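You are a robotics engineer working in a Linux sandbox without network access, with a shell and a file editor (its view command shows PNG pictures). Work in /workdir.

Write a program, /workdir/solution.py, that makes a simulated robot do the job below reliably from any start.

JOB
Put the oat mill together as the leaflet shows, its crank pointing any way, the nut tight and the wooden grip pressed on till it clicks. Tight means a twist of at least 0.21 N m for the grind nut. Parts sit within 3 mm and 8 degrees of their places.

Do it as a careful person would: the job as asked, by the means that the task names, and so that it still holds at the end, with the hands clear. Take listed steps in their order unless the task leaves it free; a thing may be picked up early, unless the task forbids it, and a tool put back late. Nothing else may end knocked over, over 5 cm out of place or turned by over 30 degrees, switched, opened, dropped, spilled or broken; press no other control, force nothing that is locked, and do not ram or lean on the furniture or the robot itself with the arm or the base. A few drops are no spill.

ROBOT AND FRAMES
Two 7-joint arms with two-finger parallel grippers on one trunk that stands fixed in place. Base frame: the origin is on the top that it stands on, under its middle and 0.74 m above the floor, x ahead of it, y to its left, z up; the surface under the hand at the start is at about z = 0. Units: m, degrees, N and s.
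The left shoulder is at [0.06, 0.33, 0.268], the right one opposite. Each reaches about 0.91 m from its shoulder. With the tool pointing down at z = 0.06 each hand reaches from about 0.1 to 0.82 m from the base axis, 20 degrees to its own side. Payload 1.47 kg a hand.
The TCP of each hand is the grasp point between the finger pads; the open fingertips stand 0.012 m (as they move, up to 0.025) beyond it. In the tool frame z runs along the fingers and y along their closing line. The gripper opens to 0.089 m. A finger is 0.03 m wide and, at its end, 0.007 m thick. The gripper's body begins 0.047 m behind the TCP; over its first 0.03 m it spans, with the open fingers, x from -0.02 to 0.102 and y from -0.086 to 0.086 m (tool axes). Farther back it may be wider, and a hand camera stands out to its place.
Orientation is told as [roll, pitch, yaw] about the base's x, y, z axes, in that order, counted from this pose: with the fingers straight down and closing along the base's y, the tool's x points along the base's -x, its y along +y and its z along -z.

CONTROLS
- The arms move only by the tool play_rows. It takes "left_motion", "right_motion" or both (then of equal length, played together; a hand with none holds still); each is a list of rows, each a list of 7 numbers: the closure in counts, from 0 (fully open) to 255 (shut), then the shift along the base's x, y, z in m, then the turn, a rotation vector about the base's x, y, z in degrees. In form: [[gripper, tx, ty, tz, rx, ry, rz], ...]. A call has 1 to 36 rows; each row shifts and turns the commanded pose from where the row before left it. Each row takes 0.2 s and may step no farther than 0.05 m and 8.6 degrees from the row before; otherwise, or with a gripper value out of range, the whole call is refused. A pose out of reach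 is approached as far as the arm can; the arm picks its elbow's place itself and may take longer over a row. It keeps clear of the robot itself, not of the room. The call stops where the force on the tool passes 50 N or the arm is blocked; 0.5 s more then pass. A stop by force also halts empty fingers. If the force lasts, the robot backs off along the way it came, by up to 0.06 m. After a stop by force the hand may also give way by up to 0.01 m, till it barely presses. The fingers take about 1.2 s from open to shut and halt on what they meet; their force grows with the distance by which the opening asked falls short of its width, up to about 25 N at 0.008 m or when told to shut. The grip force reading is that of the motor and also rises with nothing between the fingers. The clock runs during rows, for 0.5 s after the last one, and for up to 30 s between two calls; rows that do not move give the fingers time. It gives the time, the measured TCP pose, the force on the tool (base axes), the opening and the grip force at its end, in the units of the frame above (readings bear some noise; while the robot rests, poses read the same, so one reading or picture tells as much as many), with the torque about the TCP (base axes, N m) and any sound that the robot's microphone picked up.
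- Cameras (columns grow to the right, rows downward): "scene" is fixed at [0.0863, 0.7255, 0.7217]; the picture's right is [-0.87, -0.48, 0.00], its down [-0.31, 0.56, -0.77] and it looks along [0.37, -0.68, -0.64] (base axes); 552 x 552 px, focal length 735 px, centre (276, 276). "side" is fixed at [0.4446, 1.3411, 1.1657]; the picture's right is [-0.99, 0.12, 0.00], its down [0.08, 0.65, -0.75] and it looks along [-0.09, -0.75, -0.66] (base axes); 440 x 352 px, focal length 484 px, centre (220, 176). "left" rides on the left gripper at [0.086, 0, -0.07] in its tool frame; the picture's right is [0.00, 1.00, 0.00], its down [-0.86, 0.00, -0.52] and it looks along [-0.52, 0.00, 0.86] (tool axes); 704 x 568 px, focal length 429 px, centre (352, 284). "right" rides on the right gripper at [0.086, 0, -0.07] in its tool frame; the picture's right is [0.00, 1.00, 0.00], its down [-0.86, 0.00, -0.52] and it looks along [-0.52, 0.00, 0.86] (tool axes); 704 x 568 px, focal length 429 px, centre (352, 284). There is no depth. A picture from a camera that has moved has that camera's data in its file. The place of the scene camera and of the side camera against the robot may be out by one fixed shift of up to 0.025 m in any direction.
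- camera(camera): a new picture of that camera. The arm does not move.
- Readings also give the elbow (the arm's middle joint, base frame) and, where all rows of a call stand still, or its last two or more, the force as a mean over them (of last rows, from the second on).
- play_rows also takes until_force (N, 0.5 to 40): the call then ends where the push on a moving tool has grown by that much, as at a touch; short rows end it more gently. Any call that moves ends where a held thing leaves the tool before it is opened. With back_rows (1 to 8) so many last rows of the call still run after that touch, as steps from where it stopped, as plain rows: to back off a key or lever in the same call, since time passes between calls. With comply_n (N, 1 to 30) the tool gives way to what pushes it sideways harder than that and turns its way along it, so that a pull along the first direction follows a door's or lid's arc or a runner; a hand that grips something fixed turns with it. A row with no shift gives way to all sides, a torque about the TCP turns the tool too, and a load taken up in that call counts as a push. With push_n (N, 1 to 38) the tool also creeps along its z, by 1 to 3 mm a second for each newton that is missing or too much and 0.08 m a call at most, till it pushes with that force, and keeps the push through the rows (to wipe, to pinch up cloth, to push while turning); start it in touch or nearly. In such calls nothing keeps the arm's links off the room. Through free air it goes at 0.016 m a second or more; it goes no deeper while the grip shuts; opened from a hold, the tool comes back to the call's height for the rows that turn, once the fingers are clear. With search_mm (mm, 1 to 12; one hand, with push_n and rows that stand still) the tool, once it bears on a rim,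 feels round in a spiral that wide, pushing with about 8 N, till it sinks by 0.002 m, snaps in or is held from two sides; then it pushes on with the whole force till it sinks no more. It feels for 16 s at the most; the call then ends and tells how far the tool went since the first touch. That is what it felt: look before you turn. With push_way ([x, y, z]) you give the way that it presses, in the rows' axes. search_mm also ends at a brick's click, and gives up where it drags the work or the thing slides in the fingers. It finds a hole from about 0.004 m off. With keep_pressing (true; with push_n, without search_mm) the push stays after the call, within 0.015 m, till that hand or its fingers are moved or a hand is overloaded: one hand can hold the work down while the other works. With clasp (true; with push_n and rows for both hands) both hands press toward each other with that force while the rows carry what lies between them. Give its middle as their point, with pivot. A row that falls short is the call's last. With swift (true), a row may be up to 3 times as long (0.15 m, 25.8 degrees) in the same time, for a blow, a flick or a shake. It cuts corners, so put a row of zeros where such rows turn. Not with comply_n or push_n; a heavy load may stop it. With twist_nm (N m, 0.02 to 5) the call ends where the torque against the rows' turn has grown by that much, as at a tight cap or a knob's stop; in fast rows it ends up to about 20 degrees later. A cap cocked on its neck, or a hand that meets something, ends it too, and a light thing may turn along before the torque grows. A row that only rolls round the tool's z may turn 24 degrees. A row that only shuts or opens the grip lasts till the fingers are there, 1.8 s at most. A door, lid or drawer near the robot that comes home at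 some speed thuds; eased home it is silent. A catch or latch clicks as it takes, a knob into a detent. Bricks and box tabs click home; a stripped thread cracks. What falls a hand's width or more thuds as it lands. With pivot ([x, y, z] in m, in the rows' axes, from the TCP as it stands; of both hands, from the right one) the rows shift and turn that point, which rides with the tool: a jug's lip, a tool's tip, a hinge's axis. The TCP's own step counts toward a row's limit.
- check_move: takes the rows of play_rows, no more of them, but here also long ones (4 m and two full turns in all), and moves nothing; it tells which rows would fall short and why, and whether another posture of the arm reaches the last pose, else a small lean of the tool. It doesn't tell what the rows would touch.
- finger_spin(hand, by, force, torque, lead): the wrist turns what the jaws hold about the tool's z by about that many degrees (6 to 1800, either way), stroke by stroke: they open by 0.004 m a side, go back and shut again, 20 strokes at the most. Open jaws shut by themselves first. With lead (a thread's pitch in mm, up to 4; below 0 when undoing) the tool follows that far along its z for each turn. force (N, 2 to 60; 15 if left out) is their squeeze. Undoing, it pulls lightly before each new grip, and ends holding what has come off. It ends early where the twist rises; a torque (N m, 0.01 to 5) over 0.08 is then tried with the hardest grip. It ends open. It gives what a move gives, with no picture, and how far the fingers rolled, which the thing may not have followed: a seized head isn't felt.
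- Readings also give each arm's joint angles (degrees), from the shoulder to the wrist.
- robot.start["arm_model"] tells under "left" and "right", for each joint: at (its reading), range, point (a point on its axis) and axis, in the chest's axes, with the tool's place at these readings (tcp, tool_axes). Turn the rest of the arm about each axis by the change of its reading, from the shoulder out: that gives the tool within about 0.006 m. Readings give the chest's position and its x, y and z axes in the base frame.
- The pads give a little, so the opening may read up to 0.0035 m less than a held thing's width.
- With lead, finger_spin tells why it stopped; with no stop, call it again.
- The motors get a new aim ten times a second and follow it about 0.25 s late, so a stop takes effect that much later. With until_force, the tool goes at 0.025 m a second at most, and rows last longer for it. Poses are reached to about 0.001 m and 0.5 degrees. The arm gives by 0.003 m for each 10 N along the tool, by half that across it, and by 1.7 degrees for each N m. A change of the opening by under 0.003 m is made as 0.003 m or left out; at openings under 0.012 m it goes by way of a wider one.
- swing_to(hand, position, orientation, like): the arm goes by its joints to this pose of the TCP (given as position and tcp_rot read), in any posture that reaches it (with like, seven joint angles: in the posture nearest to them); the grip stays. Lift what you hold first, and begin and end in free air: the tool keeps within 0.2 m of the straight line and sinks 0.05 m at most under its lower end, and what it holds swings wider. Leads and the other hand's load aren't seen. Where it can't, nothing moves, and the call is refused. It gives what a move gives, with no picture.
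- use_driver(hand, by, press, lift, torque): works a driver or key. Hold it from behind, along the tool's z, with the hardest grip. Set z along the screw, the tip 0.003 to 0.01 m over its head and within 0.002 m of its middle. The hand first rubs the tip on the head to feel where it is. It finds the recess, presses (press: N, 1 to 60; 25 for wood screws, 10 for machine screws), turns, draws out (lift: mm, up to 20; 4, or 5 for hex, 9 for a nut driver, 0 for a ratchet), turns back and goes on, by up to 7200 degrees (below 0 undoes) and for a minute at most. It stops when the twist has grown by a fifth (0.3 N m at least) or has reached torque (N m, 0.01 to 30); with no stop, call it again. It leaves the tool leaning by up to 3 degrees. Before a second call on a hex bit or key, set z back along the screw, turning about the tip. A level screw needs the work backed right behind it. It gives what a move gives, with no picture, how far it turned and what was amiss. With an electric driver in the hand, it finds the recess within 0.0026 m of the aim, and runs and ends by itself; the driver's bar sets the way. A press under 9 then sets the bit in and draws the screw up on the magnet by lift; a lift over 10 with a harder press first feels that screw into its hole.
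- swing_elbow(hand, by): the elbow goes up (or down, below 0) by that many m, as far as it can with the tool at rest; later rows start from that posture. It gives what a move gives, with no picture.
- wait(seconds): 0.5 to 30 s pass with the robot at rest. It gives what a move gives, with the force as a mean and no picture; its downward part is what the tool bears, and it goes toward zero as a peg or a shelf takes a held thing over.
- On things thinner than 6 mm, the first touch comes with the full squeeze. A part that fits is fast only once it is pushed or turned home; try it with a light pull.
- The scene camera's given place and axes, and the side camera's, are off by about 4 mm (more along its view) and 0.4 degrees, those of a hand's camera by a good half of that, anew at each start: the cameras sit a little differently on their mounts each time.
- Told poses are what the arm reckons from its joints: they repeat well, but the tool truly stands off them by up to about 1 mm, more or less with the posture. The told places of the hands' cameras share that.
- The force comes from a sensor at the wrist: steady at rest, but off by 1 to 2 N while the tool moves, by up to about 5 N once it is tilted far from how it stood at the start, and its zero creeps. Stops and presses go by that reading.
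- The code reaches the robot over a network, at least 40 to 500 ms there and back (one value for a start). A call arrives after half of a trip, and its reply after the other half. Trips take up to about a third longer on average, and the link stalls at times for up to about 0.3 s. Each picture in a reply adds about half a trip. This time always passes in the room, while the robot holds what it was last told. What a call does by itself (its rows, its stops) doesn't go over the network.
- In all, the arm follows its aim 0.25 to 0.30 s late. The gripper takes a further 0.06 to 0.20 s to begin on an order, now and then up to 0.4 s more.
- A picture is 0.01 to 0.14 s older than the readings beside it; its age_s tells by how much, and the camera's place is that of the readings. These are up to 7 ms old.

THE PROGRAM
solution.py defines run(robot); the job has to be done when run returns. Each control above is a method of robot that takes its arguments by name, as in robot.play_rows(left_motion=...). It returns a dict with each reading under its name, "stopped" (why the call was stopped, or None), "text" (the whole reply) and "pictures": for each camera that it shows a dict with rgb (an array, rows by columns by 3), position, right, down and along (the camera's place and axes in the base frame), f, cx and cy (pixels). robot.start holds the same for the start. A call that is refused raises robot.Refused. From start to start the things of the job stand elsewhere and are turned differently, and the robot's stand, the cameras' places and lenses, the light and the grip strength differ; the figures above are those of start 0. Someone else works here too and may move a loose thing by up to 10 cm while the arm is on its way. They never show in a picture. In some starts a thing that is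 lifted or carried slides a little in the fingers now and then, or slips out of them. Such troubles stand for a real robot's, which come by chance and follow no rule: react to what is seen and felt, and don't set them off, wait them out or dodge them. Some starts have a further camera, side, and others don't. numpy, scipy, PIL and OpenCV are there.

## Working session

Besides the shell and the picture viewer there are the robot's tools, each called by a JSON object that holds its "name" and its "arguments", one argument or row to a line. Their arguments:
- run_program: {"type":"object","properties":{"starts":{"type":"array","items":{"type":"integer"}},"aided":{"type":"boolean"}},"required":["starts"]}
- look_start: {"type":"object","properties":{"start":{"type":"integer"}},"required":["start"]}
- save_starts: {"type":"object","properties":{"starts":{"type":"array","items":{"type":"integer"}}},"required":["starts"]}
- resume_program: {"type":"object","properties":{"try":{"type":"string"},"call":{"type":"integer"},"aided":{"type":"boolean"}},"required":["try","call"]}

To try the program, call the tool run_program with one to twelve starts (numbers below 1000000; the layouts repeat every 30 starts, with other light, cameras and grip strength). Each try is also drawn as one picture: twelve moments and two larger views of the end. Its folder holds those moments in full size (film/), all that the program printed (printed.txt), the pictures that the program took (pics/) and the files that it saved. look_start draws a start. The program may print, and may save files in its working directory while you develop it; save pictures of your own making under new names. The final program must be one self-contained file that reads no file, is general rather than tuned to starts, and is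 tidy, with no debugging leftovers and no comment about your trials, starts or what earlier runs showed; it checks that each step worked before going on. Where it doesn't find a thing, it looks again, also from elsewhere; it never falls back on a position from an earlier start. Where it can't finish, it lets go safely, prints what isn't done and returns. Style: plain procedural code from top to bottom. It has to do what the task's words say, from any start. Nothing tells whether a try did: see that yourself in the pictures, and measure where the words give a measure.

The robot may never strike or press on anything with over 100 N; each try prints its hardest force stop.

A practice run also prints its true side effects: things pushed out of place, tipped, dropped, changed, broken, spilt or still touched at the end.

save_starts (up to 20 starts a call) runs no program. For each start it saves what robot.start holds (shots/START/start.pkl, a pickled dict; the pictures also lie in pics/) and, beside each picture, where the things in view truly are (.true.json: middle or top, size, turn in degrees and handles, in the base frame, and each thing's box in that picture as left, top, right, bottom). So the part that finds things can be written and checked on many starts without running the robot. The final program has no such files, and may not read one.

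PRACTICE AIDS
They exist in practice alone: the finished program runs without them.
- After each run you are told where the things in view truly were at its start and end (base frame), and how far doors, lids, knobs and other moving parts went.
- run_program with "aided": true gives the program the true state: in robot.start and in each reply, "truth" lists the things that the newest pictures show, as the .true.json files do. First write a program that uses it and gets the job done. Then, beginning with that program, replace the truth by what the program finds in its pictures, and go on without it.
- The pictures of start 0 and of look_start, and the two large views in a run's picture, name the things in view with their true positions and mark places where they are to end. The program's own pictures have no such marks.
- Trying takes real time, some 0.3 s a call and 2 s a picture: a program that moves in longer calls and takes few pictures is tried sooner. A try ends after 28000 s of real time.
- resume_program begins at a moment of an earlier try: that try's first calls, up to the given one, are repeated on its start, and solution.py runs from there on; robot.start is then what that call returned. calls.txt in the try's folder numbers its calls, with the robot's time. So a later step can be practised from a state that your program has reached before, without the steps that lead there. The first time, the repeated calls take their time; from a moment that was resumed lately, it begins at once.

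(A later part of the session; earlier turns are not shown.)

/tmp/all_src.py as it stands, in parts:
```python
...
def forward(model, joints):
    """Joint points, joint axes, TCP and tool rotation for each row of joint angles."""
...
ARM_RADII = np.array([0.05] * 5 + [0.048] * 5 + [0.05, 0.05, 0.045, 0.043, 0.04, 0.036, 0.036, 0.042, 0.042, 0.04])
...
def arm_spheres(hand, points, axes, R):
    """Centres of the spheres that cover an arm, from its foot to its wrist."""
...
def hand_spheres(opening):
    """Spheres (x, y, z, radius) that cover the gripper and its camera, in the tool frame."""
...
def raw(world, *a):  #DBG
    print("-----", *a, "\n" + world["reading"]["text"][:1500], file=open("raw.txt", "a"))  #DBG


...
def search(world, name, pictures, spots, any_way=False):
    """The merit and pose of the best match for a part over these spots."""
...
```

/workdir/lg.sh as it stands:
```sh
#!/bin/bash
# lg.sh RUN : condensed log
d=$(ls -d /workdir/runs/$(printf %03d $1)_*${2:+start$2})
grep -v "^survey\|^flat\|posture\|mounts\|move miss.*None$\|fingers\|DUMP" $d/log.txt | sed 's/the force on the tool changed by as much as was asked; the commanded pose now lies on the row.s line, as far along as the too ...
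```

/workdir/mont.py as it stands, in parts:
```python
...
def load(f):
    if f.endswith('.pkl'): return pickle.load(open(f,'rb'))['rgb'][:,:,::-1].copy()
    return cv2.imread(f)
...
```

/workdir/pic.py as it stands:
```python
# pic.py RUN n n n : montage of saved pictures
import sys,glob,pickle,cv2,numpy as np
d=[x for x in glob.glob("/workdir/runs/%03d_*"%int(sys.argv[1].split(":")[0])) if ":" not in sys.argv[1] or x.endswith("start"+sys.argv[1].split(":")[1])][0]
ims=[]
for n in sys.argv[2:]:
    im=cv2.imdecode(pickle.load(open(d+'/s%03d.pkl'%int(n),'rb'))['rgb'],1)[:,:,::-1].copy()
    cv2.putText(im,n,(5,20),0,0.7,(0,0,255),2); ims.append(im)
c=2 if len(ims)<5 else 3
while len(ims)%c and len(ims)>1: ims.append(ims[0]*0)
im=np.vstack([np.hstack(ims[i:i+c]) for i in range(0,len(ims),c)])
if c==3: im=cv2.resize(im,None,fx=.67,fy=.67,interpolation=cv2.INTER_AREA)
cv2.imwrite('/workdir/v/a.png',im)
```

```bash
cd /workdir && ./lg.sh 29 28 | sed -n '/===== collar/,$p' | head -50; ./lg.sh 29 22 | sed -n '/===== collar/,$p' | head -50
```

```text
===== collar t 445.1
 picture 47 right t 453.0 cpu 129 21:04:14
 look at collar 0.96 [ 217. -294.4 6.4] [-0.53 -0. 0.85] 180.0 moved 0.1 ERR [ 0.7 -0.4 0.2] tilt 31/33
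 picture 48 right t 461.9 cpu 129 21:04:20
 look at collar 0.97 [ 217. -294.3 6.4] [-0.53 0. 0.85] 180.0 moved 0.1 ERR [ 0.6 -0.3 0.2] tilt 32/33
 grasp collar right (30, -30, True) direct True 4.89 of 43 total 8.37 [ 80. -18. -23. 160. 154. -50. -128.] 0.0887
 picture 49 right t 471.9 cpu 131 21:04:28
 look at collar 0.97 [ 217.1 -294.3 6.1] [-0.53 0.02 0.85] 180.0 moved 0.3 ERR [ 0.7 -0.2 -0.1] tilt 32/33
 picture 50 right t 475.2 cpu 132 21:04:32
 look at collar 0.97 [ 217.1 -294.2 6.1] [-0.53 0.01 0.85] 180.0 moved 0.1 ERR [ 0.7 -0.1 -0.1] tilt 32/33
 picture 51 right t 480.8 cpu 133 21:04:37
 at grasp None 0.93 0.6 [ 0.5 0. -0.2]
 closed 0.0237 [ 0.4 0.1 -0.3] hold [ 6.1944 -0. 28.5765] was y -0.025127189193785426
 move miss [ 0.3 0.3 0.1 0.1 0.1 -0.1] r6: the held thing left the tool; the commanded pose is now the
 lifted 0.0 [ 0.7 -0.1 -0.5]
 picture 52 right t 497.8 cpu 133 21:04:51
 picture 53 right t 500.7 cpu 134 21:04:53
 picture 54 right t 503.7 cpu 134 21:04:55
 mill [(0.81, array([-0.2, 0.5, -0. ])), (0.71, array([-0.2, 0.5, -0. ]))]
 on shaft [(0.05, 144.0), (0.13, 163.4)]
find again collar right 0.89 (array([ 0.145, -0.339, 0.007]), array([ 0.54, -0.01, 0.84])) ERR [ 0.6 -0.4 5.3] tilt 32/0
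 picture 55 right t 513.0 cpu 138 21:05:05
 picture 56 right t 515.5 cpu 138 21:05:08
 picture 57 right t 518.6 cpu 138 21:05:10
 mill [(0.8, array([ 0.2, 0.1, -0. ])), (0.7, array([ 0.2, 0.1, -0. ]))]
 on shaft [(0.05, 144.0), (0.15, 151.6)]
find again collar right 0.91 (array([ 0.147, -0.339, 0.001]), array([0.05, 0.08, 1. ])) ERR [ 0.4 -0.1 0.5] tilt 5/0
 picture 58 right t 527.8 cpu 142 21:05:22
 picture 59 right t 530.2 cpu 142 21:05:24
 picture 60 right t 533.3 cpu 142 21:05:27
 mill [(0.8, array([-0.1, 0. , -0. ])), (0.7, array([-0.1, 0. , -0. ]))]
 on shaft [(0.06, 144.0), (0.19, 153.1)]
find again collar right 0.87 (array([ 0.147, -0.339, 0. ]), array([0., 0., 1.])) ERR [ 0. -0.2 -0.5] tilt 0/0
 picture 61 right t 542.8 cpu 147 21:05:40
 picture 62 right t 545.3 cpu 147 21:05:42
 picture 63 right t 548.4 cpu 147 21:05:44
 mill [(0.81, array([ 0.1, 0.1, -0. ])), (0.71, array([ 0.1, 0.1, -0. ]))]
 on shaft [(0.06, 144.0), (0.12, 164.2)]
find again collar right 0.86 (array([ 0.147, -0.339, 0. ]), array([0., 0., 1.])) ERR [-0. -0.2 -0.5] tilt 0/0
 picture 64 right t 557.9 cpu 151 21:05:55
 picture 65 right t 560.3 cpu 151 21:05:57
 picture 66 right t 563.5 cpu 151 21:06:00
 mill [(0.82, array([-0.3, 0.1, -0. ])), (0.72, array([-0.3, 0.1, -0. ]))]
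 on shaft [(0.05, 144.1), (0.13, 152.2)]
find again collar right 0.87 (array([ 0.147, -0.339, 0. ]), array([0., 0., 1.])) ERR [-0.1 -0. -0.5] tilt 0/0
 picture 67 right t 573.3 cpu 156 21:06:13
 picture 68 right t 575.8 cpu 156 21:06:15
 picture 69 right t 578.9 cpu 156 21:06:18
 mill [(0.81, array([ 0.1, -0.1, -0. ])), (0.71, array([ 0.1, -0.1, -0. ]))]
 on shaft [(0.07, 144.0), (0.14, 160.4)]
===== collar t 552.2
 picture 61 right t 561.1 cpu 170 21:06:32
 look at collar 0.94 [ 213.1 -188.3 10. ] [-0. -0. 1.] -0.0 moved 1.6 ERR [ 0.1 -0.3 -0.5] tilt 0/0
 picture 62 right t 566.9 cpu 170 21:06:37
 look at collar 0.94 [ 213.3 -187.7 10. ] [ 0. -0. 1.] -0.0 moved 0.7 ERR [ 0.3 0.3 -0.5] tilt 0/0
 grasp collar right (150, -5, True) direct True 2.4 of 400 total 3.94 [120. -35. -64. 150. 147. -52. -67.] 0.0887
 picture 63 right t 572.2 cpu 174 21:06:45
 look at collar 0.93 [ 213.4 -187.6 10. ] [ 0. -0. 1.] -0.0 moved 0.1 ERR [ 0.4 0.4 -0.5] tilt 0/0
 picture 64 right t 576.1 cpu 176 21:06:50
 look at collar 0.93 [ 213.3 -187.6 10. ] [ 0. -0. 1.] -0.0 moved 0.1 ERR [ 0.3 0.4 -0.5] tilt 0/0
 picture 65 right t 582.7 cpu 179 21:06:58
 at grasp None 0.9 0.4 [-0.1 -0.6 0. ]
 closed 0.0228 [-0.1 -0.5 0.2] hold [ 0.7088 0. 28.324 ] was y -0.00466588210947666
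 lifted 0.0228 [-0.4 -0.7 -0.5]
 fitting room 0.0035 lean -5.1
swing refused [118. -26. -57. 142. 96. -14. -72.] [116. -19. -51. 135. 39. 24. -72.]
swing refused [118. -26. -57. 142. 96. -14. -72.] [117. -22. -54. 138. 68. 5. -72.]
swing off stopped (right hand): the held thing left the tool [116.5376 -22.3284 -54.3196 138.1973 67.727 4.9703 -72.1415] [116.3 -22.9 -54.6 138.7 80.4 -0.8 -75.2]
 picture 66 left t 608.5 cpu 180 21:07:22
 picture 67 left t 610.7 cpu 180 21:07:24
 picture 68 left t 613.5 cpu 180 21:07:26
 mill [(0.78, array([-0.4, -0.1, -0. ])), (0.68, array([-0.4, -0.2, -0. ]))]
 on shaft [(0.08, 144.0), (0.08, 154.6)]
find again collar left 0.45 (array([0.529, 0.553, 0.008]), array([-0.01, 0.82, 0.57])) ERR [399.3 209.9 0. ] tilt 55/90
 picture 69 right t 627.3 cpu 184 21:07:42
 picture 70 right t 630.0 cpu 184 21:07:45
 picture 71 right t 632.9 cpu 184 21:07:47
 mill [(0.99, array([-0.6, 0.7, 0. ])), (0.9, array([-0.7, 0.1, -0. ]))]
 on shaft [(0.0, 144.0), (0.0, 144.0)]
find again collar right 0.47 (array([ 0.595, -0.065, 0.01 ]), array([0.8 , 0.01, 0.6 ])) ERR [ 468.8 -411.6 1.3] tilt 53/90
 picture 72 right t 642.8 cpu 189 21:07:59
 picture 73 right t 645.1 cpu 189 21:08:01
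 picture 74 right t 647.9 cpu 189 21:08:04
 mill [(0.96, array([0. , 0.1, 0. ])), (0.42, array([ 6.8, -21.2, -0. ]))]
 on shaft [(0.0, 144.0), (0.0, 144.0)]
find again collar right 0.53 (array([ 0.599, -0.043, 0.009]), array([0.79, 0.09, 0.61])) ERR [ 472.3 -389.3 1.1] tilt 52/90
 picture 75 left t 658.0 cpu 193 21:08:14
 picture 76 left t 660.2 cpu 194 21:08:16
 picture 77 left t 663.0 cpu 194 21:08:19
 mill [(0.78, array([ 0.2, -0.6, -0. ])), (0.68, array([ 0.2, -0.7, -0. ]))]
 on shaft [(0.07, 144.0), (0.07, 153.9)]
find again collar left 0.58 (array([0.498, 0.553, 0.01 ]), array([-0. , 0.82, 0.58])) ERR [368.1 210. 1.4] tilt 54/90
 picture 78 left t 674.2 cpu 198 21:08:30
 on shaft [(0.0, 144.0), (0.0, 144.0)]
 look at collar 0.68 [535.9 561.6 10.6] [-0.03 0.88 0.47] 89.8 moved 38.6 ERR [405.7 218.5 1.7] tilt 61/90
 picture 79 left t 681.2 cpu 200 21:08:37
 on shaft [(0.0, 144.0), (0.0, 144.0)]
 look at collar 0.56 [410.9 619. 12. ] [-0.11 0.99 0. ] 123.3 moved 138.1 ERR [280.4 276.5 1. ] tilt 89/90
 on shaft [(0.0, 144.0), (0.0, 144.0)]
 look at collar 0.68 [549.4 610.4 12. ] [-0.64 -0.76 0.03] -129.9 moved 42.8 ERR [416.5 259.9 1.1] tilt 88/90
```

```bash
cd /workdir && for s in 8 10 15 26 27 28 21 22 9 17 23; do echo "== $s"; grep "=====\|in hand\|closed\|MISHAP\|set down\|SEARCH" runs/029_start$s/log.txt | python3 -c "
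import sys,re
out=''
for l in sys.stdin:
    l=l.strip()
    if l.startswith('====='): out+=' |'+l.split()[1][:4]+':'
    elif l.startswith('closed'): out+=' c%.1f'%(float(l.split()[1])*1000)
    elif l.startswith('in hand'):
        v=[float(x) for x in re.findall(r'-?\d+\.?\d*(?:e-?\d+)?',l)]
        if v[0]==0: out+=' (%.1f;%.1f,%.1f,%d)'%(v[1],v[2],v[4],v[6])
    elif l.startswith('MISHAP'): out+=' MISHAP'
    elif l.startswith('set'): out+=' SET'
    else: out+=' SEARCH'
print(out)"; done; cat t_g.py
```

```text
== 8
 |pan: c39.3 (0.8;0.3,0.3,0) |bed: c56.0 (0.7;0.9,-0.5,-4) SEARCH |slee: c14.0 (0.8;0.1,0.7,0) |runn: c56.0 (0.9;-0.1,0.1,0) |hopp: c58.0 (0.9;0.0,1.4,0) |cran: c32.0 (0.7;0.3,1.2,0) |coll: c22.4 (0.6;-0.2,0.2,0) SET c22.0 (0.5;0.0,0.5,0) |nut: c27.6 (0.6;-0.6,1.0,3) |grip: c25.6 (0.8;1.9,-0.9,-5) SET c25.6 (0.9;0.3,1.0,0)
== 10
 |pan: c38.8 (0.8;-0.9,0.4,0) |bed: c55.9 (0.8;-0.1,0.5,0) |slee: c13.9 (0.9;0.0,0.2,0) |runn: c55.9 (0.8;-0.5,0.4,0) |hopp: c55.9 (0.8;0.2,0.4,0) |cran: c32.0 (0.7;0.4,-0.1,0) |coll: c24.0 (0.8;0.0,-0.4,0) SET c24.0 (0.6;0.2,-0.0,0) |nut: c27.5 (0.7;0.5,-0.0,0) |grip: c26.0 (0.8;-0.3,-0.4,0) SET c25.7 (0.9;0.5,0.1,0)
== 15
 |pan: c39.5 (0.8;-0.2,0.1,0) |bed: c55.3 (0.7;-0.1,0.1,0) |slee: c14.1 (0.8;0.2,0.1,0) |runn: c56.0 (0.9;-0.1,0.0,0) |hopp: c56.0 (0.8;0.8,-0.5,0) |cran: c31.9 (0.7;0.1,0.4,0) |coll: c22.4 (0.7;-0.6,-2.0,4) |nut: c29.3 (0.7;0.2,0.6,0) |grip: c25.6 (0.8;-4.1,-1.4,12) SET c26.0 (0.8;0.4,0.0,0)
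== 26
 |pan: c39.6 (0.8;0.3,-0.7,0) |bed: c55.3 (0.8;0.1,0.3,0) |slee: c14.0 (0.9;-0.0,0.7,0) |runn: c56.0 (0.8;-0.2,0.7,0) |hopp: c56.0 (0.9;-0.5,0.5,0) |cran: c32.0 (0.7;-0.3,0.7,0) |coll: c23.1 (0.8;-0.0,0.4,0) SET c22.0 (0.6;0.0,-0.1,0) |nut: c27.6 (0.7;0.4,-0.4,0) |grip: c26.0 (0.7;-0.2,1.1,0) SET c26.0 (0.9;0.3,0.0,0)
== 27
 |pan: c39.2 (0.8;-0.2,-0.8,0) |bed: c55.5 (0.8;-0.3,-0.8,0) |slee: c14.0 (0.9;-0.1,0.2,0) |runn: c55.5 (0.8;0.1,0.4,0) SEARCH |hopp: c56.0 (0.8;-0.0,0.7,0) |cran: c32.0 (0.8;-0.1,0.6,0) |coll: c22.8 (0.7;-0.1,0.7,0) SET c24.0 (0.7;0.2,-0.1,0) |nut: c29.1 (0.7;0.2,0.3,0) |grip: c25.6 (0.8;-0.6,0.7,0) SET c26.0 (0.8;0.2,-0.0,0)
== 28
 |pan: c39.2 (0.8;-0.3,0.0,0) |bed: c56.0 (0.8;0.4,-0.1,0) |slee: c14.0 (0.9;0.4,-1.9,0) |runn: c56.0 (0.9;-0.2,0.3,0) |hopp: c58.0 (0.8;0.0,1.2,0) |cran: c32.1 (0.6;0.2,0.9,0) |coll: c23.7 MISHAP MISHAP MISHAP MISHAP MISHAP MISHAP MISHAP
== 21
 |pan: c38.5 (0.7;-0.4,0.0,0) |bed: c55.9 (0.8;-0.0,0.1,0) |slee: c14.0 (0.8;0.0,-0.1,0) SEARCH |runn: c55.6 (0.9;0.1,0.1,0) |hopp: c58.0 (0.8;-0.1,0.7,0) |cran: c32.0 (0.7;-0.4,0.9,0) |coll: c23.7 (0.7;0.1,0.6,0) |nut: c29.1 (0.6;0.1,-0.2,0) SET c29.6 (0.6;-0.9,1.3,2) |grip: c26.0 (0.8;-0.4,-0.4,0) SET c25.5 (0.8;0.3,0.5,0) (0.8;0.4,-0.7,0) (0.9;0.3,0.1,0) (0.8;0.1,-0.2,0) MISHAP (0.9;0.1,-0.5,0) SET c25.5 (0.8;2.0,0.6,-5) (0.8;-0.1,-0.2,0) SEARCH MISHAP
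== 22
 |pan: c38.9 (0.8;0.3,-0.1,0) |bed: c54.1 (0.7;0.3,0.9,0) |slee: c13.9 (0.8;0.3,-2.8,0) |runn: c56.1 (0.8;-6.6,-2.0,34) MISHAP (0.8;-0.4,-0.4,0) SET c55.4 MISHAP c55.1 (0.9;0.2,-0.0,0) |hopp: c58.1 (0.9;-0.4,-0.1,0) |cran: c32.0 (0.8;-0.3,0.3,0) |coll: c22.8 MISHAP MISHAP MISHAP MISHAP MISHAP MISHAP MISHAP
== 9
 |pan: c39.0 (0.8;-0.1,-0.1,0) |bed: c55.7 (0.7;-0.1,-0.2,0) |slee: c14.1 (0.9;0.1,0.2,0) |runn: c55.0 (0.8;0.0,-0.3,0) SEARCH |hopp: c56.0 (0.8;0.1,0.7,0) |cran: c32.0 (0.6;0.1,-0.5,0) |coll: c23.7 (0.7;0.3,0.7,0) |nut: c27.5 (0.7;0.3,0.1,0) |grip: c25.6 (0.9;-0.2,0.8,0) SET c25.6 (0.9;0.4,-0.1,0)
== 17
 |pan: c39.2 (0.7;0.3,-1.0,0) |bed: c56.0 (0.6;0.1,0.9,0) |slee: c14.0 (0.9;0.0,0.2,0) |runn: c56.0 (0.9;-0.1,-0.0,0) |hopp:
== 23
 |pan: c38.4 (0.8;-0.0,-0.1,0) SEARCH |bed: c55.5 (0.8;-0.3,0.4,0) |slee: c14.0 (0.9;0.2,0.5,0) |runn: c55.2 (0.7;-0.0,0.5,0) |hopp:
exec(open('off.py').read())
import re,ast
w=pickle.load(open('runs/026_start8/world_collar.pkl','rb'))
def gaps(hand,q,op):
    P,A,tcp,R=forward(w['model'][hand],q); L=arm_spheres(hand,P,A,R)[0]
    b=hand_spheres(op); H=b[:,:3]@R[0].T+tcp[0]
    mine=np.vstack([L[9:],H]); rm=np.concatenate([ARM_RADII[9:],b[:,3]])
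    d=np.hypot(mine[:,0]-0.06,mine[:,1]+0.33)-rm; d[mine[:,2]>0.3]=1
    out=[]
    for i in np.argsort(d)[:3]: out.append('%s z%.3f d%.3f'%(i+9 if i<11 else tuple((b[i-11]*1000).round().astype(int).tolist()),mine[i,2],d[i]))
    return ' | '.join(out)
for f in ('runs/026_start8/raw.txt','runs/028_start8/raw.txt'):
  for blk in open(f).read().split('-----'):
    m=re.search(r'\((left|right) hand\): the arm was blocked \(([^)]*)\)',blk) or re.search(r'(left|right) hand out of reach.*would meet ([^;]*);',blk)
    if not m: continue
    h=m[1]; q=np.array(ast.literal_eval(re.search(h+r'_joint angles: (\[.*\])',blk)[1])); op=float(re.search(h+r'_grip_width: (.*)',blk)[1])
    print(h[0],m[2][:12],q.round().astype(int),op,gaps(h,q,op))
```

```bash
cd /workdir && cat > t_m.py <<'P'
import re,glob,ast
for f in sorted(glob.glob('runs/*/raw.txt')):
    blks=open(f).read().split('----- ')[1:]
    for k,b in enumerate(blks):
        m=re.search(r'\((left|right) hand\): the held thing left',b)
        if not m: continue
        h=m[1]; out=[]
        for j in range(k,max(k-9,0),-1):
            t=re.search(r't: ([\d.]+)',blks[j])[1]; p=ast.literal_eval(re.search(h+r'_position: (\[.*\])',blks[j])[1]); w=float(re.search(h+r'_grip_width: (.*)',blks[j])[1])
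            out.append('%s z%d w%.1f'%(t,p[2]*1000,w*1000))
            if re.match(r'\[255, 0, 0, 0, 0, 0, 0\] 1 \{\}',blks[j]): break
        print(f[5:-8],' < '.join(out),re.findall(r'heard.*',b+blks[k+1]))
P
python3 t_m.py
```

```text
Traceback (most recent call last):
  File "/workdir/t_m.py", line 12, in <module>
    print(f[5:-8],' < '.join(out),re.findall(r'heard.*',b+blks[k+1]))
                                                          ~~~~^^^^^
IndexError: list index out of range
```

```bash
cd /workdir && sed -i "s/b+blks\[k+1\]/''.join(blks[k:k+2])/" t_m.py && python3 t_m.py; grep -l "not in the fingers" runs/*/printed.txt | tr '\n' ' '
```

```text
011_start7 53.8 z103 w0.0 < 52.4 z59 w38.8 < 50.7 z39 w38.8 []
012_start7 166.2 z55 w5.2 < 165.6 z57 w36.4 < 164.2 z102 w39.2 < 162.8 z194 w39.2 < 160.8 z239 w39.2 < 159.2 z216 w39.2 < 157.8 z216 w39.2 < 156.0 z217 w39.2 < 154.4 z116 w39.2 []
013_start7 194.9 z104 w2.0 < 193.4 z52 w39.2 < 191.8 z33 w39.2 []
013_start7 234.4 z93 w2.0 < 233.1 z52 w39.2 < 231.7 z32 w39.2 []
013_start7 324.6 z85 w8.0 < 321.6 z92 w38.0 < 320.8 z96 w38.0 < 314.3 z209 w38.4 < 313.5 z216 w38.4 < 310.8 z216 w38.4 < 309.1 z217 w38.4 < 307.8 z171 w38.4 < 305.1 z303 w38.8 []
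013_start7 327.9 z231 w0.0 < 326.4 z150 w8.0 < 324.6 z85 w8.0 < 321.6 z92 w38.0 < 320.8 z96 w38.0 < 314.3 z209 w38.4 < 313.5 z216 w38.4 < 310.8 z216 w38.4 < 309.1 z217 w38.4 []
022_start0 256.7 z203 w0.0 < 254.7 z162 w14.1 < 252.4 z97 w14.1 < 250.4 z78 w14.1 []
029_start22 346.1 z92 w30.4 < 344.9 z48 w55.4 < 343.5 z28 w55.4 []
029_start22 592.0 z276 w0.0 < 591.0 z265 w22.8 < 589.9 z228 w22.8 < 587.8 z123 w22.8 < 586.0 z58 w22.8 < 584.6 z38 w22.8 ['heard: thud']
029_start28 486.4 z118 w0.0 < 484.3 z53 w23.7 < 482.6 z33 w23.7 []
runs/011_start7/printed.txt runs/012_start7/printed.txt runs/013_start7/printed.txt runs/022_start0/printed.txt runs/024_start3/printed.txt runs/029_start22/printed.txt runs/029_start28/printed.txt 
```

```bash
cd /workdir && python3 pic.py 29:22 66 67 68 75 76 77; ./lg.sh 29 22 | sed -n '/===== collar/,$p' | grep -v "picture\|on shaft\|mill \[" | sed -n 14,80p | cut -c1-150
```

```text
find again collar left 0.45 (array([0.529, 0.553, 0.008]), array([-0.01, 0.82, 0.57])) ERR [399.3 209.9 0. ] tilt 55/90
find again collar right 0.47 (array([ 0.595, -0.065, 0.01 ]), array([0.8 , 0.01, 0.6 ])) ERR [ 468.8 -411.6 1.3] tilt 53/90
find again collar right 0.53 (array([ 0.599, -0.043, 0.009]), array([0.79, 0.09, 0.61])) ERR [ 472.3 -389.3 1.1] tilt 52/90
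find again collar left 0.58 (array([0.498, 0.553, 0.01 ]), array([-0. , 0.82, 0.58])) ERR [368.1 210. 1.4] tilt 54/90
 look at collar 0.68 [535.9 561.6 10.6] [-0.03 0.88 0.47] 89.8 moved 38.6 ERR [405.7 218.5 1.7] tilt 61/90
 look at collar 0.56 [410.9 619. 12. ] [-0.11 0.99 0. ] 123.3 moved 138.1 ERR [280.4 276.5 1. ] tilt 89/90
 look at collar 0.68 [549.4 610.4 12. ] [-0.64 -0.76 0.03] -129.9 moved 42.8 ERR [416.5 259.9 1.1] tilt 88/90
 grasp collar left (0, -30, True) direct True 4.97 of 45 total 6.15 [ -92. 32. 70. 138. -133. 50. 129.] 0.0887
 look at collar 0.6 [414.4 632.3 12.1] [ 0.03 1. -0.02] -91.2 moved 135.2 ERR [284.6 289.8 1.1] tilt 90/90
 look at collar 0.61 [433.2 710. 10. ] [0.03 0.83 0.55] 89.8 moved 155.6 ERR [303.3 366.7 1.5] tilt 56/90
 look at collar 0.59 [372. 735.3 9.3] [0.01 0.78 0.63] 90.0 moved 66.2 ERR [242.1 391.8 1.1] tilt 50/90
 look at collar 0.59 [280.5 697.7 12. ] [ 0.59 -0.81 0. ] -55.6 moved 99.5 ERR [153.1 347.1 1. ] tilt 89/90
 look at collar 0.56 [383. 745.9 8.6] [-0.01 -0.73 0.69] -90.0 moved 11.6 ERR [253. 395.7 0.7] tilt 46/90
 grasp collar left (180, 10, True) direct True 2.57 of 123 total 4.0 [-90. 12. 44. 133. -78. 32. -71.] 0.0887
 look at collar 0.62 [337.1 825. 5.8] [0. 0.48 0.88] 90.0 moved 96.1 ERR [207.1 480.1 -1.3] tilt 28/90
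 look at collar 0.74 [333.5 846.9 5.7] [0.01 0.47 0.88] 90.0 moved 117.3 ERR [203.6 502. -1.3] tilt 28/90
 look at collar 0.65 [305.2 896.4 8.3] [0.13 0.68 0.72] 89.8 moved 57.6 ERR [175.8 552.5 0.6] tilt 43/90
 look at collar 0.65 [ 240.2 1021.5 5.7] [0.04 0.48 0.87] 90.0 moved 140.4 ERR [110.4 676.7 -1.3] tilt 29/90
 look at collar 0.71 [268.4 776.1 7.9] [ 0.02 -0.66 0.75] -90.0 moved 131.8 ERR [138.5 426.1 0.3] tilt 41/90
 grasp collar left (0, 0, True) direct True 2.57 of 145 total 5.41 [-100. 3. 37. 142. -97. 20. 117.] 0.0887
 look at collar 0.64 [215.8 654.4 13.7] [ 0.07 0.48 -0.88] -90.3 moved 127.8 ERR [ 86.1 309.6 -1.2] tilt 151/90
 look at collar 0.64 [231.8 892.3 10.3] [0.01 0.86 0.51] 89.8 moved 128.4 ERR [101.9 549.1 1.6] tilt 59/90
 look at collar 0.63 [166.7 934.9 8.7] [0.02 0.74 0.68] 90.1 moved 77.5 ERR [ 36.8 591.3 0.8] tilt 47/90
 look at collar 0.68 [ 155.4 1060.6 6. ] [0.05 0.5 0.86] 90.1 moved 125.1 ERR [ 25.6 715.9 -1.1] tilt 30/90
 look at collar 0.51 [154.4 930.9 10.9] [-0.01 -0.91 0.41] -86.8 moved 16.9 ERR [ 24.4 579.8 1.7] tilt 66/90
 grasp collar left (180, 25, True) direct True 3.41 of 141 total 7.05 [-141. 35. 60. 122. -106. 25. -89.] 0.0887
 look at collar 0.69 [ 183.9 1056.7 12. ] [-1. 0.05 0.06] 178.7 moved 132.5 ERR [ 49.4 710. 1.3] tilt 86/90
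 look at collar 0.75 [141.7 973.4 5. ] [0.07 0.44 0.89] 90.4 moved 50.2 ERR [ 12. 628.4 -2. ] tilt 26/90
 look at collar 0.74 [ 243.7 1031.2 10.1] [ 0.84 -0.04 0.55] 0.0 moved 119.3 ERR [117.4 684. 1.5] tilt 56/90
 look at collar 0.53 [ 235.7 1043.6 10.1] [0.85 0. 0.53] 0.7 moved 14.8 ERR [109.6 696.6 1.5] tilt 58/90
 look at collar 0.71 [ 235. 1043.8 10.5] [0.87 0. 0.49] 0.4 moved 15.4 ERR [108.9 696.8 1.7] tilt 60/90
 grasp collar left (195, 50, True) direct True 4.71 of 152 total 9.54 [-88. 59. 37. 56. -49. 71. -43.] 0.0887
 look at collar 0.56 [198.8 941.5 8.1] [-0.09 -0.68 0.73] -90.2 moved 112.8 ERR [ 68.4 591.5 0.4] tilt 43/90
 look at collar 0.59 [ 158.2 1015.8 7.3] [-0.61 -0. 0.79] 179.9 moved 88.0 ERR [ 25.5 668.8 -0.1] tilt 37/90
 look at collar 0.66 [ 71.1 1010.4 8. ] [-0.67 0. 0.74] 180.0 moved 87.5 ERR [-61.9 663.4 0.4] tilt 42/90
 look at collar 0.69 [ 85.8 908.5 9.3] [ 0.01 -0.78 0.62] -89.9 moved 106.9 ERR [-44.2 557.9 1.1] tilt 51/90
 look at collar 0.8 [168.1 947.3 9.2] [0.78 0.01 0.63] -0.2 moved 121.2 ERR [ 41.6 600.3 1. ] tilt 50/90
 grasp collar left (180, 15, True) direct True 2.77 of 108 total 8.12 [-76. 52. 16. 62. -44. 88. -53.] 0.0887
 look at collar 0.5 [168.7 947.6 9.5] [0.81 0.04 0.59] 0.0 moved 0.8 ERR [ 42.3 600.8 1.2] tilt 54/90
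 look at collar 0.71 [ 105.7 1023.5 12. ] [-0.3 -0.96 0.01] -105.9 moved 98.4 ERR [-25.6 672.2 1. ] tilt 89/90
 look at collar 0.67 [210.8 967.5 8.5] [-0. -0.71 0.71] -90.0 moved 119.8 ERR [ 80.8 617.3 0.7] tilt 44/90
 look at collar 0.63 [248.7 840.3 5.8] [-0.02 -0.48 0.88] -90.0 moved 131.7 ERR [118.6 491.1 -1.3] tilt 28/90
 look at collar 0.67 [ 157.6 1069.2 9.3] [ 0.78 -0.01 0.62] 0.1 moved 116.0 ERR [ 31.1 722.1 1.2] tilt 51/90
 grasp collar left (195, 50, True) direct True 4.68 of 109 total 11.2 [-61. 55. -33. 62. 27. 58. -82.] 0.0887
 look at collar 0.68 [ 34.6 1167.5 6.6] [-0.01 0.54 0.84] 89.9 moved 161.8 ERR [-95.5 823. -0.6] tilt 32/90
 look at collar 0.55 [ 133.1 1008.8 9.4] [-0.78 0. 0.63] 180.0 moved 68.0 ERR [ -0.4 661.8 1.2] tilt 51/90
 look at collar 0.65 [ 47.2 1004.3 8. ] [-0.67 0.01 0.74] 180.0 moved 85.6 ERR [-85.8 657.3 0.4] tilt 42/90
 look at collar 0.58 [ 51.5 905. 12. ] [0.99 0.13 0.08] 4.1 moved 99.4 ERR [-74.1 558.6 1.3] tilt 85/90
 look at collar 0.79 [ 149. 1112.9 9.3] [ 0.77 -0.03 0.63] 0.1 moved 153.3 ERR [ 22.4 765.8 1.1] tilt 50/90
 push collar [0.1227 1.1205 0.0305] [0.204 1.0392 0.0305] 22.439732677151376
find again collar left 0.58 (array([0.498, 0.553, 0.01 ]), array([0. , 0.82, 0.58])) ERR [367.7 209.3 1.3] tilt 54/90
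 look at collar 0.59 [434.6 674.1 14.5] [-0.01 -0.61 -0.79] 90.0 moved 131.2 ERR [304.6 324.3 -0.1] tilt 142/90
 look at collar 0.57 [434.6 674. 14.5] [-0. -0.62 -0.79] 90.0 moved 0.1 ERR [304.6 324.2 -0.1] tilt 141/90
 look at collar 0.66 [381.4 588.9 14.9] [-0.06 0.87 -0.49] -90.1 moved 95.0 ERR [251.2 245.8 1.7] tilt 119/90
 grasp collar left (0, 15, False) direct True 3.21 of 151 total 3.58 [-18. -2. -2. 148. -71. 47. -51.] 0.0887
 look at collar 0.62 [350.2 670.3 4.8] [-0. 0.4 0.92] 90.0 moved 85.2 ERR [220.2 325.1 -2.1] tilt 23/90
 look at collar 0.71 [350.2 670.3 4.8] [-0. 0.4 0.92] 90.0 moved 85.2 ERR [220.2 325.1 -2.1] tilt 23/90
 look at collar 0.62 [326. 674.6 9.9] [0.03 0.82 0.57] 90.0 moved 25.1 ERR [196.2 331.3 1.5] tilt 55/90
 look at collar 0.62 [248.8 589.2 12.1] [ 0.03 -1. -0.01] 87.0 moved 121.3 ERR [119. 237.7 1.1] tilt 90/90
 look at collar 0.57 [335.1 682.8 9.3] [ 0.01 -0.77 0.63] -90.0 moved 9.1 ERR [205.2 332.4 1.2] tilt 50/90
 grasp collar left (180, 10, True) direct True 2.77 of 110 total 4.14 [-47. -4. 3. 149. -81. 29. -61.] 0.0887
 look at collar 0.54 [305.4 767.4 1.2] [0.03 0.38 0.92] 90.0 moved 94.7 ERR [175.5 422.1 -5.6] tilt 22/90
 look at collar 0.73 [307.2 750.9 5.4] [0. 0.45 0.89] 90.0 moved 78.7 ERR [177.2 405.9 -1.6] tilt 26/90
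 look at collar 0.72 [309. 801.6 12.1] [-1. 0.02 -0.01] -0.2 moved 49.0 ERR [174.5 454.7 1.1] tilt 90/90
 look at collar 0.7 [205.1 828.2 11.9] [-0. -1. 0.05] -89.8 moved 101.8 ERR [ 75.1 476.7 1.2] tilt 86/90
 look at collar 0.76 [245.6 717.4 8.9] [ 0.03 -0.73 0.68] -89.9 moved 105.5 ERR [115.8 367.1 1. ] tilt 47/90
 grasp collar left (180, 0, True) direct True 2.92 of 125 total 5.63 [ -47. -9. -12. 155. -107. 27. -50.] 0.0887
```

View /workdir/v/a.png

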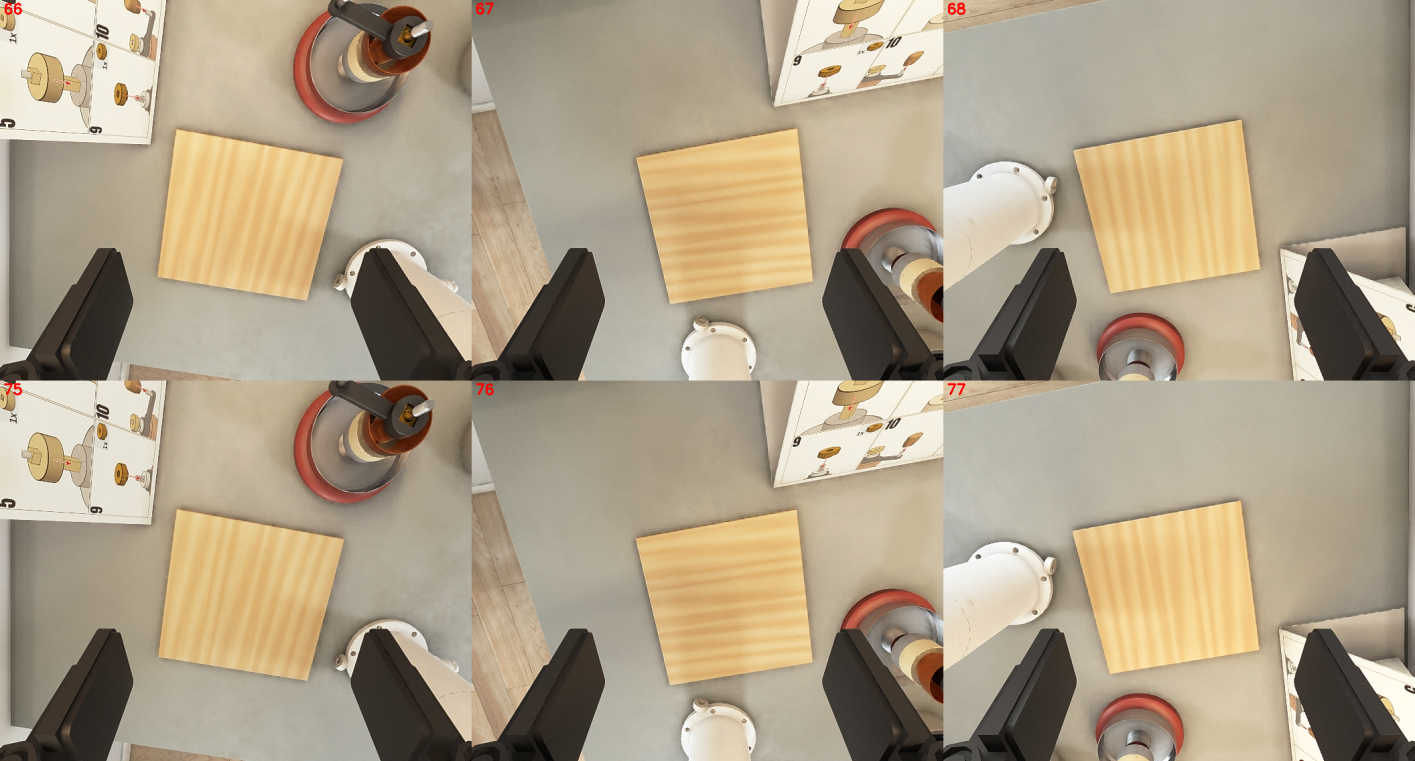

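```bash
cd /workdir && cat > t_g.py <<'P'
exec(open('off.py').read())
import re,ast
w=pickle.load(open('runs/026_start8/world_collar.pkl','rb'))
def gaps(hand,q,op):
    P,A,tcp,R=forward(w['model'][hand],q); L=arm_spheres(hand,P,A,R)[0]
    b=hand_spheres(op); H=b[:,:3]@R[0].T+tcp[0]
    mine=np.vstack([L[9:],H]); rm=np.concatenate([ARM_RADII[9:],b[:,3]])
    d=np.hypot(mine[:,0]-0.06,np.abs(mine[:,1])-0.33)-rm; d[mine[:,2]>0.3]=1
    nm=lambda i:i+9 if i<11 else tuple((b[i-11]*1000).round().astype(int).tolist())
    out=[]
    for i in np.argsort(d)[:1]: out.append('%s z%.3f d%.3f'%(nm(i),mine[i,2],d[i]))
    d[mine[:,2]<0.06]=1; i=np.argmin(d); out.append('%s z%.3f d%.3f'%(nm(i),mine[i,2],d[i]))
    G=np.linalg.norm(mine[3:,None]-L[None,:9],axis=2)-rm[3:,None]-ARM_RADII[:9]; i,j=np.unravel_index(G.argmin(),G.shape); out.append('self %s-%d %.3f'%(nm(i+3),j,G.min()))
    return ' | '.join(out)
for f in sorted(glob.glob('runs/*/raw.txt')):
  for blk in open(f).read().split('-----'):
    m=re.search(r'\((left|right) hand\): the (?:arm was blocked|force on the tool changed by as much as was asked) \(([^)]*)\)',blk)
    if not m: continue
    h=m[1]; q=np.array(ast.literal_eval(re.search(h+r'_joint angles: (\[.*\])',blk)[1])); op=float(re.search(h+r'_grip_width: (.*)',blk)[1])
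    print(f[5:-8],h[0],m[2][:14],q.round().astype(int),op,gaps(h,q,op))
P
python3 t_g.py
```

```text
026_start8 r arm near the r [  66  -82  -78  163  -49  108 -127] 0.0424 (94, 0, -85, 21) z0.208 d0.059 | (94, 0, -85, 21) z0.208 d0.059 | self (94, 0, -85, 21)-3 0.009
026_start8 r arm near the r [ 47 -91 -69 170 -49 110  47] 0.042 (-12, -24, 21, 4) z0.082 d0.082 | (-12, -24, 21, 4) z0.082 d0.082 | self (-12, -24, 21, 4)-1 0.032
026_start8 r arm near the r [ 50 -84 -69 174 -54 102  46] 0.0424 (-49, -7, -92, 12) z0.176 d0.080 | (-49, -7, -92, 12) z0.176 d0.080 | self (-49, -7, -92, 12)-2 0.035
026_start8 r hand on the ro [  7 -36 -13 175 -10  69   6] 0.0428 (-12, -25, 21, 4) z0.059 d0.081 | (-12, -25, 13, 4) z0.066 d0.085 | self (-12, -25, 21, 4)-1 0.036
026_start8 r hand on the ro [ 25 -68 -44 181 -38  83  24] 0.0416 (-49, -7, -92, 12) z0.177 d0.071 | (-49, -7, -92, 12) z0.177 d0.071 | self (-49, -7, -92, 12)-2 0.026
026_start8 r hand on the ro [ 15 -55 -27 181 -23  74  15] 0.042 (-49, -7, -92, 12) z0.176 d0.075 | (-49, -7, -92, 12) z0.176 d0.075 | self (-49, -7, -92, 12)-2 0.030
026_start8 r arm near the r [  4 -46 -10 176  -9  75   4] 0.0424 (-12, -25, 21, 4) z0.078 d0.081 | (-12, -25, 21, 4) z0.078 d0.081 | self (-12, -25, 21, 4)-1 0.032
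026_start8 r arm near the r [ 21 -39 -10 171 -11  80   9] 0.0428 (-12, -25, 21, 4) z0.094 d0.073 | (-12, -25, 21, 4) z0.094 d0.073 | self (-12, -25, 21, 4)-1 0.024
026_start8 r arm near the r [-29 -42  28 172  14  76 -19] 0.042 (-12, -24, 21, 4) z0.080 d0.082 | (-12, -24, 21, 4) z0.080 d0.082 | self (-12, -24, 21, 4)-1 0.032
026_start8 r hand on the ro [ 21 -60 -36 181 -30  78  21] 0.0424 (-49, -7, -92, 12) z0.177 d0.073 | (-49, -7, -92, 12) z0.177 d0.073 | self (-49, -7, -92, 12)-2 0.028
026_start8 r arm near the r [  4 -36 -18 172  -9  75   2] 0.0424 (-12, -25, 21, 4) z0.080 d0.082 | (-12, -25, 21, 4) z0.080 d0.082 | self (-12, -25, 21, 4)-1 0.032
026_start8 r arm near the r [ 10 -47 -17 175 -13  77   7] 0.0424 (-12, -25, 21, 4) z0.083 d0.081 | (-12, -25, 21, 4) z0.083 d0.081 | self (-12, -25, 21, 4)-1 0.032
026_start8 r hand on the ro [ 24 -67 -43 181 -37  82  24] 0.042 (-49, -7, -92, 12) z0.176 d0.071 | (-49, -7, -92, 12) z0.176 d0.071 | self (-49, -7, -92, 12)-2 0.026
026_start8 r hand on the ro [ 25 -66 -42 181 -36  82  25] 0.042 (-49, -7, -92, 12) z0.176 d0.071 | (-49, -7, -92, 12) z0.176 d0.071 | self (-49, -7, -92, 12)-2 0.026
026_start8 r arm near the r [ 30 -62 -49 179 -39  81  27] 0.042 (-49, -7, -92, 12) z0.173 d0.077 | (-49, -7, -92, 12) z0.173 d0.077 | self (-49, -7, -92, 12)-2 0.031
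026_start8 r arm near the r [ 24 -56 -37 176 -27  81  19] 0.042 (-12, -24, 21, 4) z0.075 d0.081 | (-12, -24, 21, 4) z0.075 d0.081 | self (-12, -24, 21, 4)-1 0.032
026_start8 r hand on the ro [ 25 -68 -45 181 -38  83  25] 0.0424 (-49, -7, -92, 12) z0.176 d0.071 | (-49, -7, -92, 12) z0.176 d0.071 | self (-49, -7, -92, 12)-2 0.025
026_start8 r arm near the r [ 10 -46 -17 175 -13  76   8] 0.0424 (-12, -25, 21, 4) z0.079 d0.081 | (-12, -25, 21, 4) z0.079 d0.081 | self (-12, -25, 21, 4)-1 0.031
026_start8 r hand on the ro [ 24 -66 -44 181 -37  82  24] 0.0424 (-49, -7, -92, 12) z0.176 d0.071 | (-49, -7, -92, 12) z0.176 d0.071 | self (-49, -7, -92, 12)-2 0.026
026_start8 r arm near the r [  6 -45 -13 175 -10  75   4] 0.042 (-12, -24, 21, 4) z0.079 d0.081 | (-12, -24, 21, 4) z0.079 d0.081 | self (-12, -24, 21, 4)-1 0.032
026_start8 r arm near the r [ 18 -51 -30 176 -22  78  14] 0.042 (-12, -24, 21, 4) z0.076 d0.081 | (-12, -24, 21, 4) z0.076 d0.081 | self (-12, -24, 21, 4)-1 0.032
026_start8 r hand on the ro [ 24 -52 -40 178 -30  76  18] 0.0424 (-12, -25, 21, 4) z0.058 d0.081 | (-49, -7, -92, 12) z0.176 d0.083 | self (-12, -25, 21, 4)-1 0.037
026_start8 r hand on the ro [ 26 -69 -46 181 -39  84  26] 0.0428 (-49, -7, -92, 12) z0.175 d0.070 | (-49, -7, -92, 12) z0.175 d0.070 | self (-49, -7, -92, 12)-2 0.025
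026_start8 r hand on the ro [ 26 -67 -44 181 -37  83  27] 0.042 (-49, -7, -92, 12) z0.176 d0.071 | (-49, -7, -92, 12) z0.176 d0.071 | self (-49, -7, -92, 12)-2 0.026
026_start8 r arm near the r [ 25 -54 -38 175 -27  80  18] 0.0424 (-12, -25, 21, 4) z0.076 d0.081 | (-12, -25, 21, 4) z0.076 d0.081 | self (-12, -25, 21, 4)-1 0.032
026_start8 r arm near the r [ 18 -50 -30 175 -21  78  12] 0.042 (-12, -24, 21, 4) z0.079 d0.081 | (-12, -24, 21, 4) z0.079 d0.081 | self (-12, -24, 21, 4)-1 0.032
026_start8 r hand on the ro [ 23 -66 -42 181 -35  81  22] 0.0424 (-49, -7, -92, 12) z0.177 d0.072 | (-49, -7, -92, 12) z0.177 d0.072 | self (-49, -7, -92, 12)-2 0.027
026_start8 r hand on the ro [  7 -36 -14 175 -10  69   6] 0.0424 (-12, -25, 21, 4) z0.058 d0.081 | (-12, -25, 13, 4) z0.065 d0.085 | self (-12, -25, 21, 4)-1 0.036
026_start8 r hand on the ro [ 25 -67 -44 181 -38  83  25] 0.0424 (-49, -7, -92, 12) z0.175 d0.071 | (-49, -7, -92, 12) z0.175 d0.071 | self (-49, -7, -92, 12)-2 0.025
026_start8 r arm near the r [ 15 -51 -25 177 -19  76  13] 0.0424 (-12, -25, 21, 4) z0.073 d0.081 | (-12, -25, 21, 4) z0.073 d0.081 | self (-12, -25, 21, 4)-1 0.033
026_start8 r hand on the ro [ 25 -66 -43 181 -36  82  25] 0.0424 (-49, -7, -92, 12) z0.176 d0.071 | (-49, -7, -92, 12) z0.176 d0.071 | self (-49, -7, -92, 12)-2 0.026
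026_start8 r hand on the ro [ 24 -68 -44 181 -37  83  24] 0.0428 (-49, -7, -92, 12) z0.177 d0.071 | (-49, -7, -92, 12) z0.177 d0.071 | self (-49, -7, -92, 12)-2 0.026
026_start8 r hand on the ro [ 20 -61 -37 181 -31  78  20] 0.0424 (-49, -7, -92, 12) z0.176 d0.073 | (-49, -7, -92, 12) z0.176 d0.073 | self (-49, -7, -92, 12)-2 0.028
026_start8 r hand on the ro [ 26 -66 -43 181 -36  82  26] 0.0428 (-49, -7, -92, 12) z0.176 d0.071 | (-49, -7, -92, 12) z0.176 d0.071 | self (-49, -7, -92, 12)-2 0.026
026_start8 r arm near the r [ 19 -50 -29 176 -21  78  14] 0.0424 (-12, -25, 21, 4) z0.076 d0.081 | (-12, -25, 21, 4) z0.076 d0.081 | self (-12, -25, 21, 4)-1 0.032
028_start8 l arm near the r [59 46 23 83  7 45 79] 0.0424 (-49, -7, -92, 12) z0.176 d0.077 | (-49, -7, -92, 12) z0.176 d0.077 | self 12-8 0.140
028_start8 l arm near the r [58 45 24 83  8 47 78] 0.042 (-49, -7, -92, 12) z0.190 d0.079 | (-49, -7, -92, 12) z0.190 d0.079 | self 12-8 0.140
028_start8 r hand on the ro [-21 -36  20 178  10  64 -14] 0.0424 (-12, -25, 21, 4) z0.044 d0.081 | (-49, -7, -92, 12) z0.162 d0.089 | self (-12, -25, 21, 4)-0 0.033
028_start8 r hand on the ro [ -8 -35   5 178   0  61  -5] 0.042 (-12, -24, 21, 4) z0.039 d0.082 | (-49, -7, -92, 12) z0.157 d0.088 | self (-12, -24, 21, 4)-0 0.033
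028_start8 r hand on the ro [ -9 -37   4 179   1  63  -6] 0.0428 (-12, -25, 21, 4) z0.043 d0.081 | (-49, -7, -92, 12) z0.161 d0.086 | self (-12, -25, 21, 4)-0 0.033
028_start8 r hand on the ro [ -9 -37   4 179   1  63  -6] 0.0424 (-12, -25, 21, 4) z0.043 d0.081 | (-49, -7, -92, 12) z0.161 d0.086 | self (-12, -25, 21, 4)-0 0.033
```

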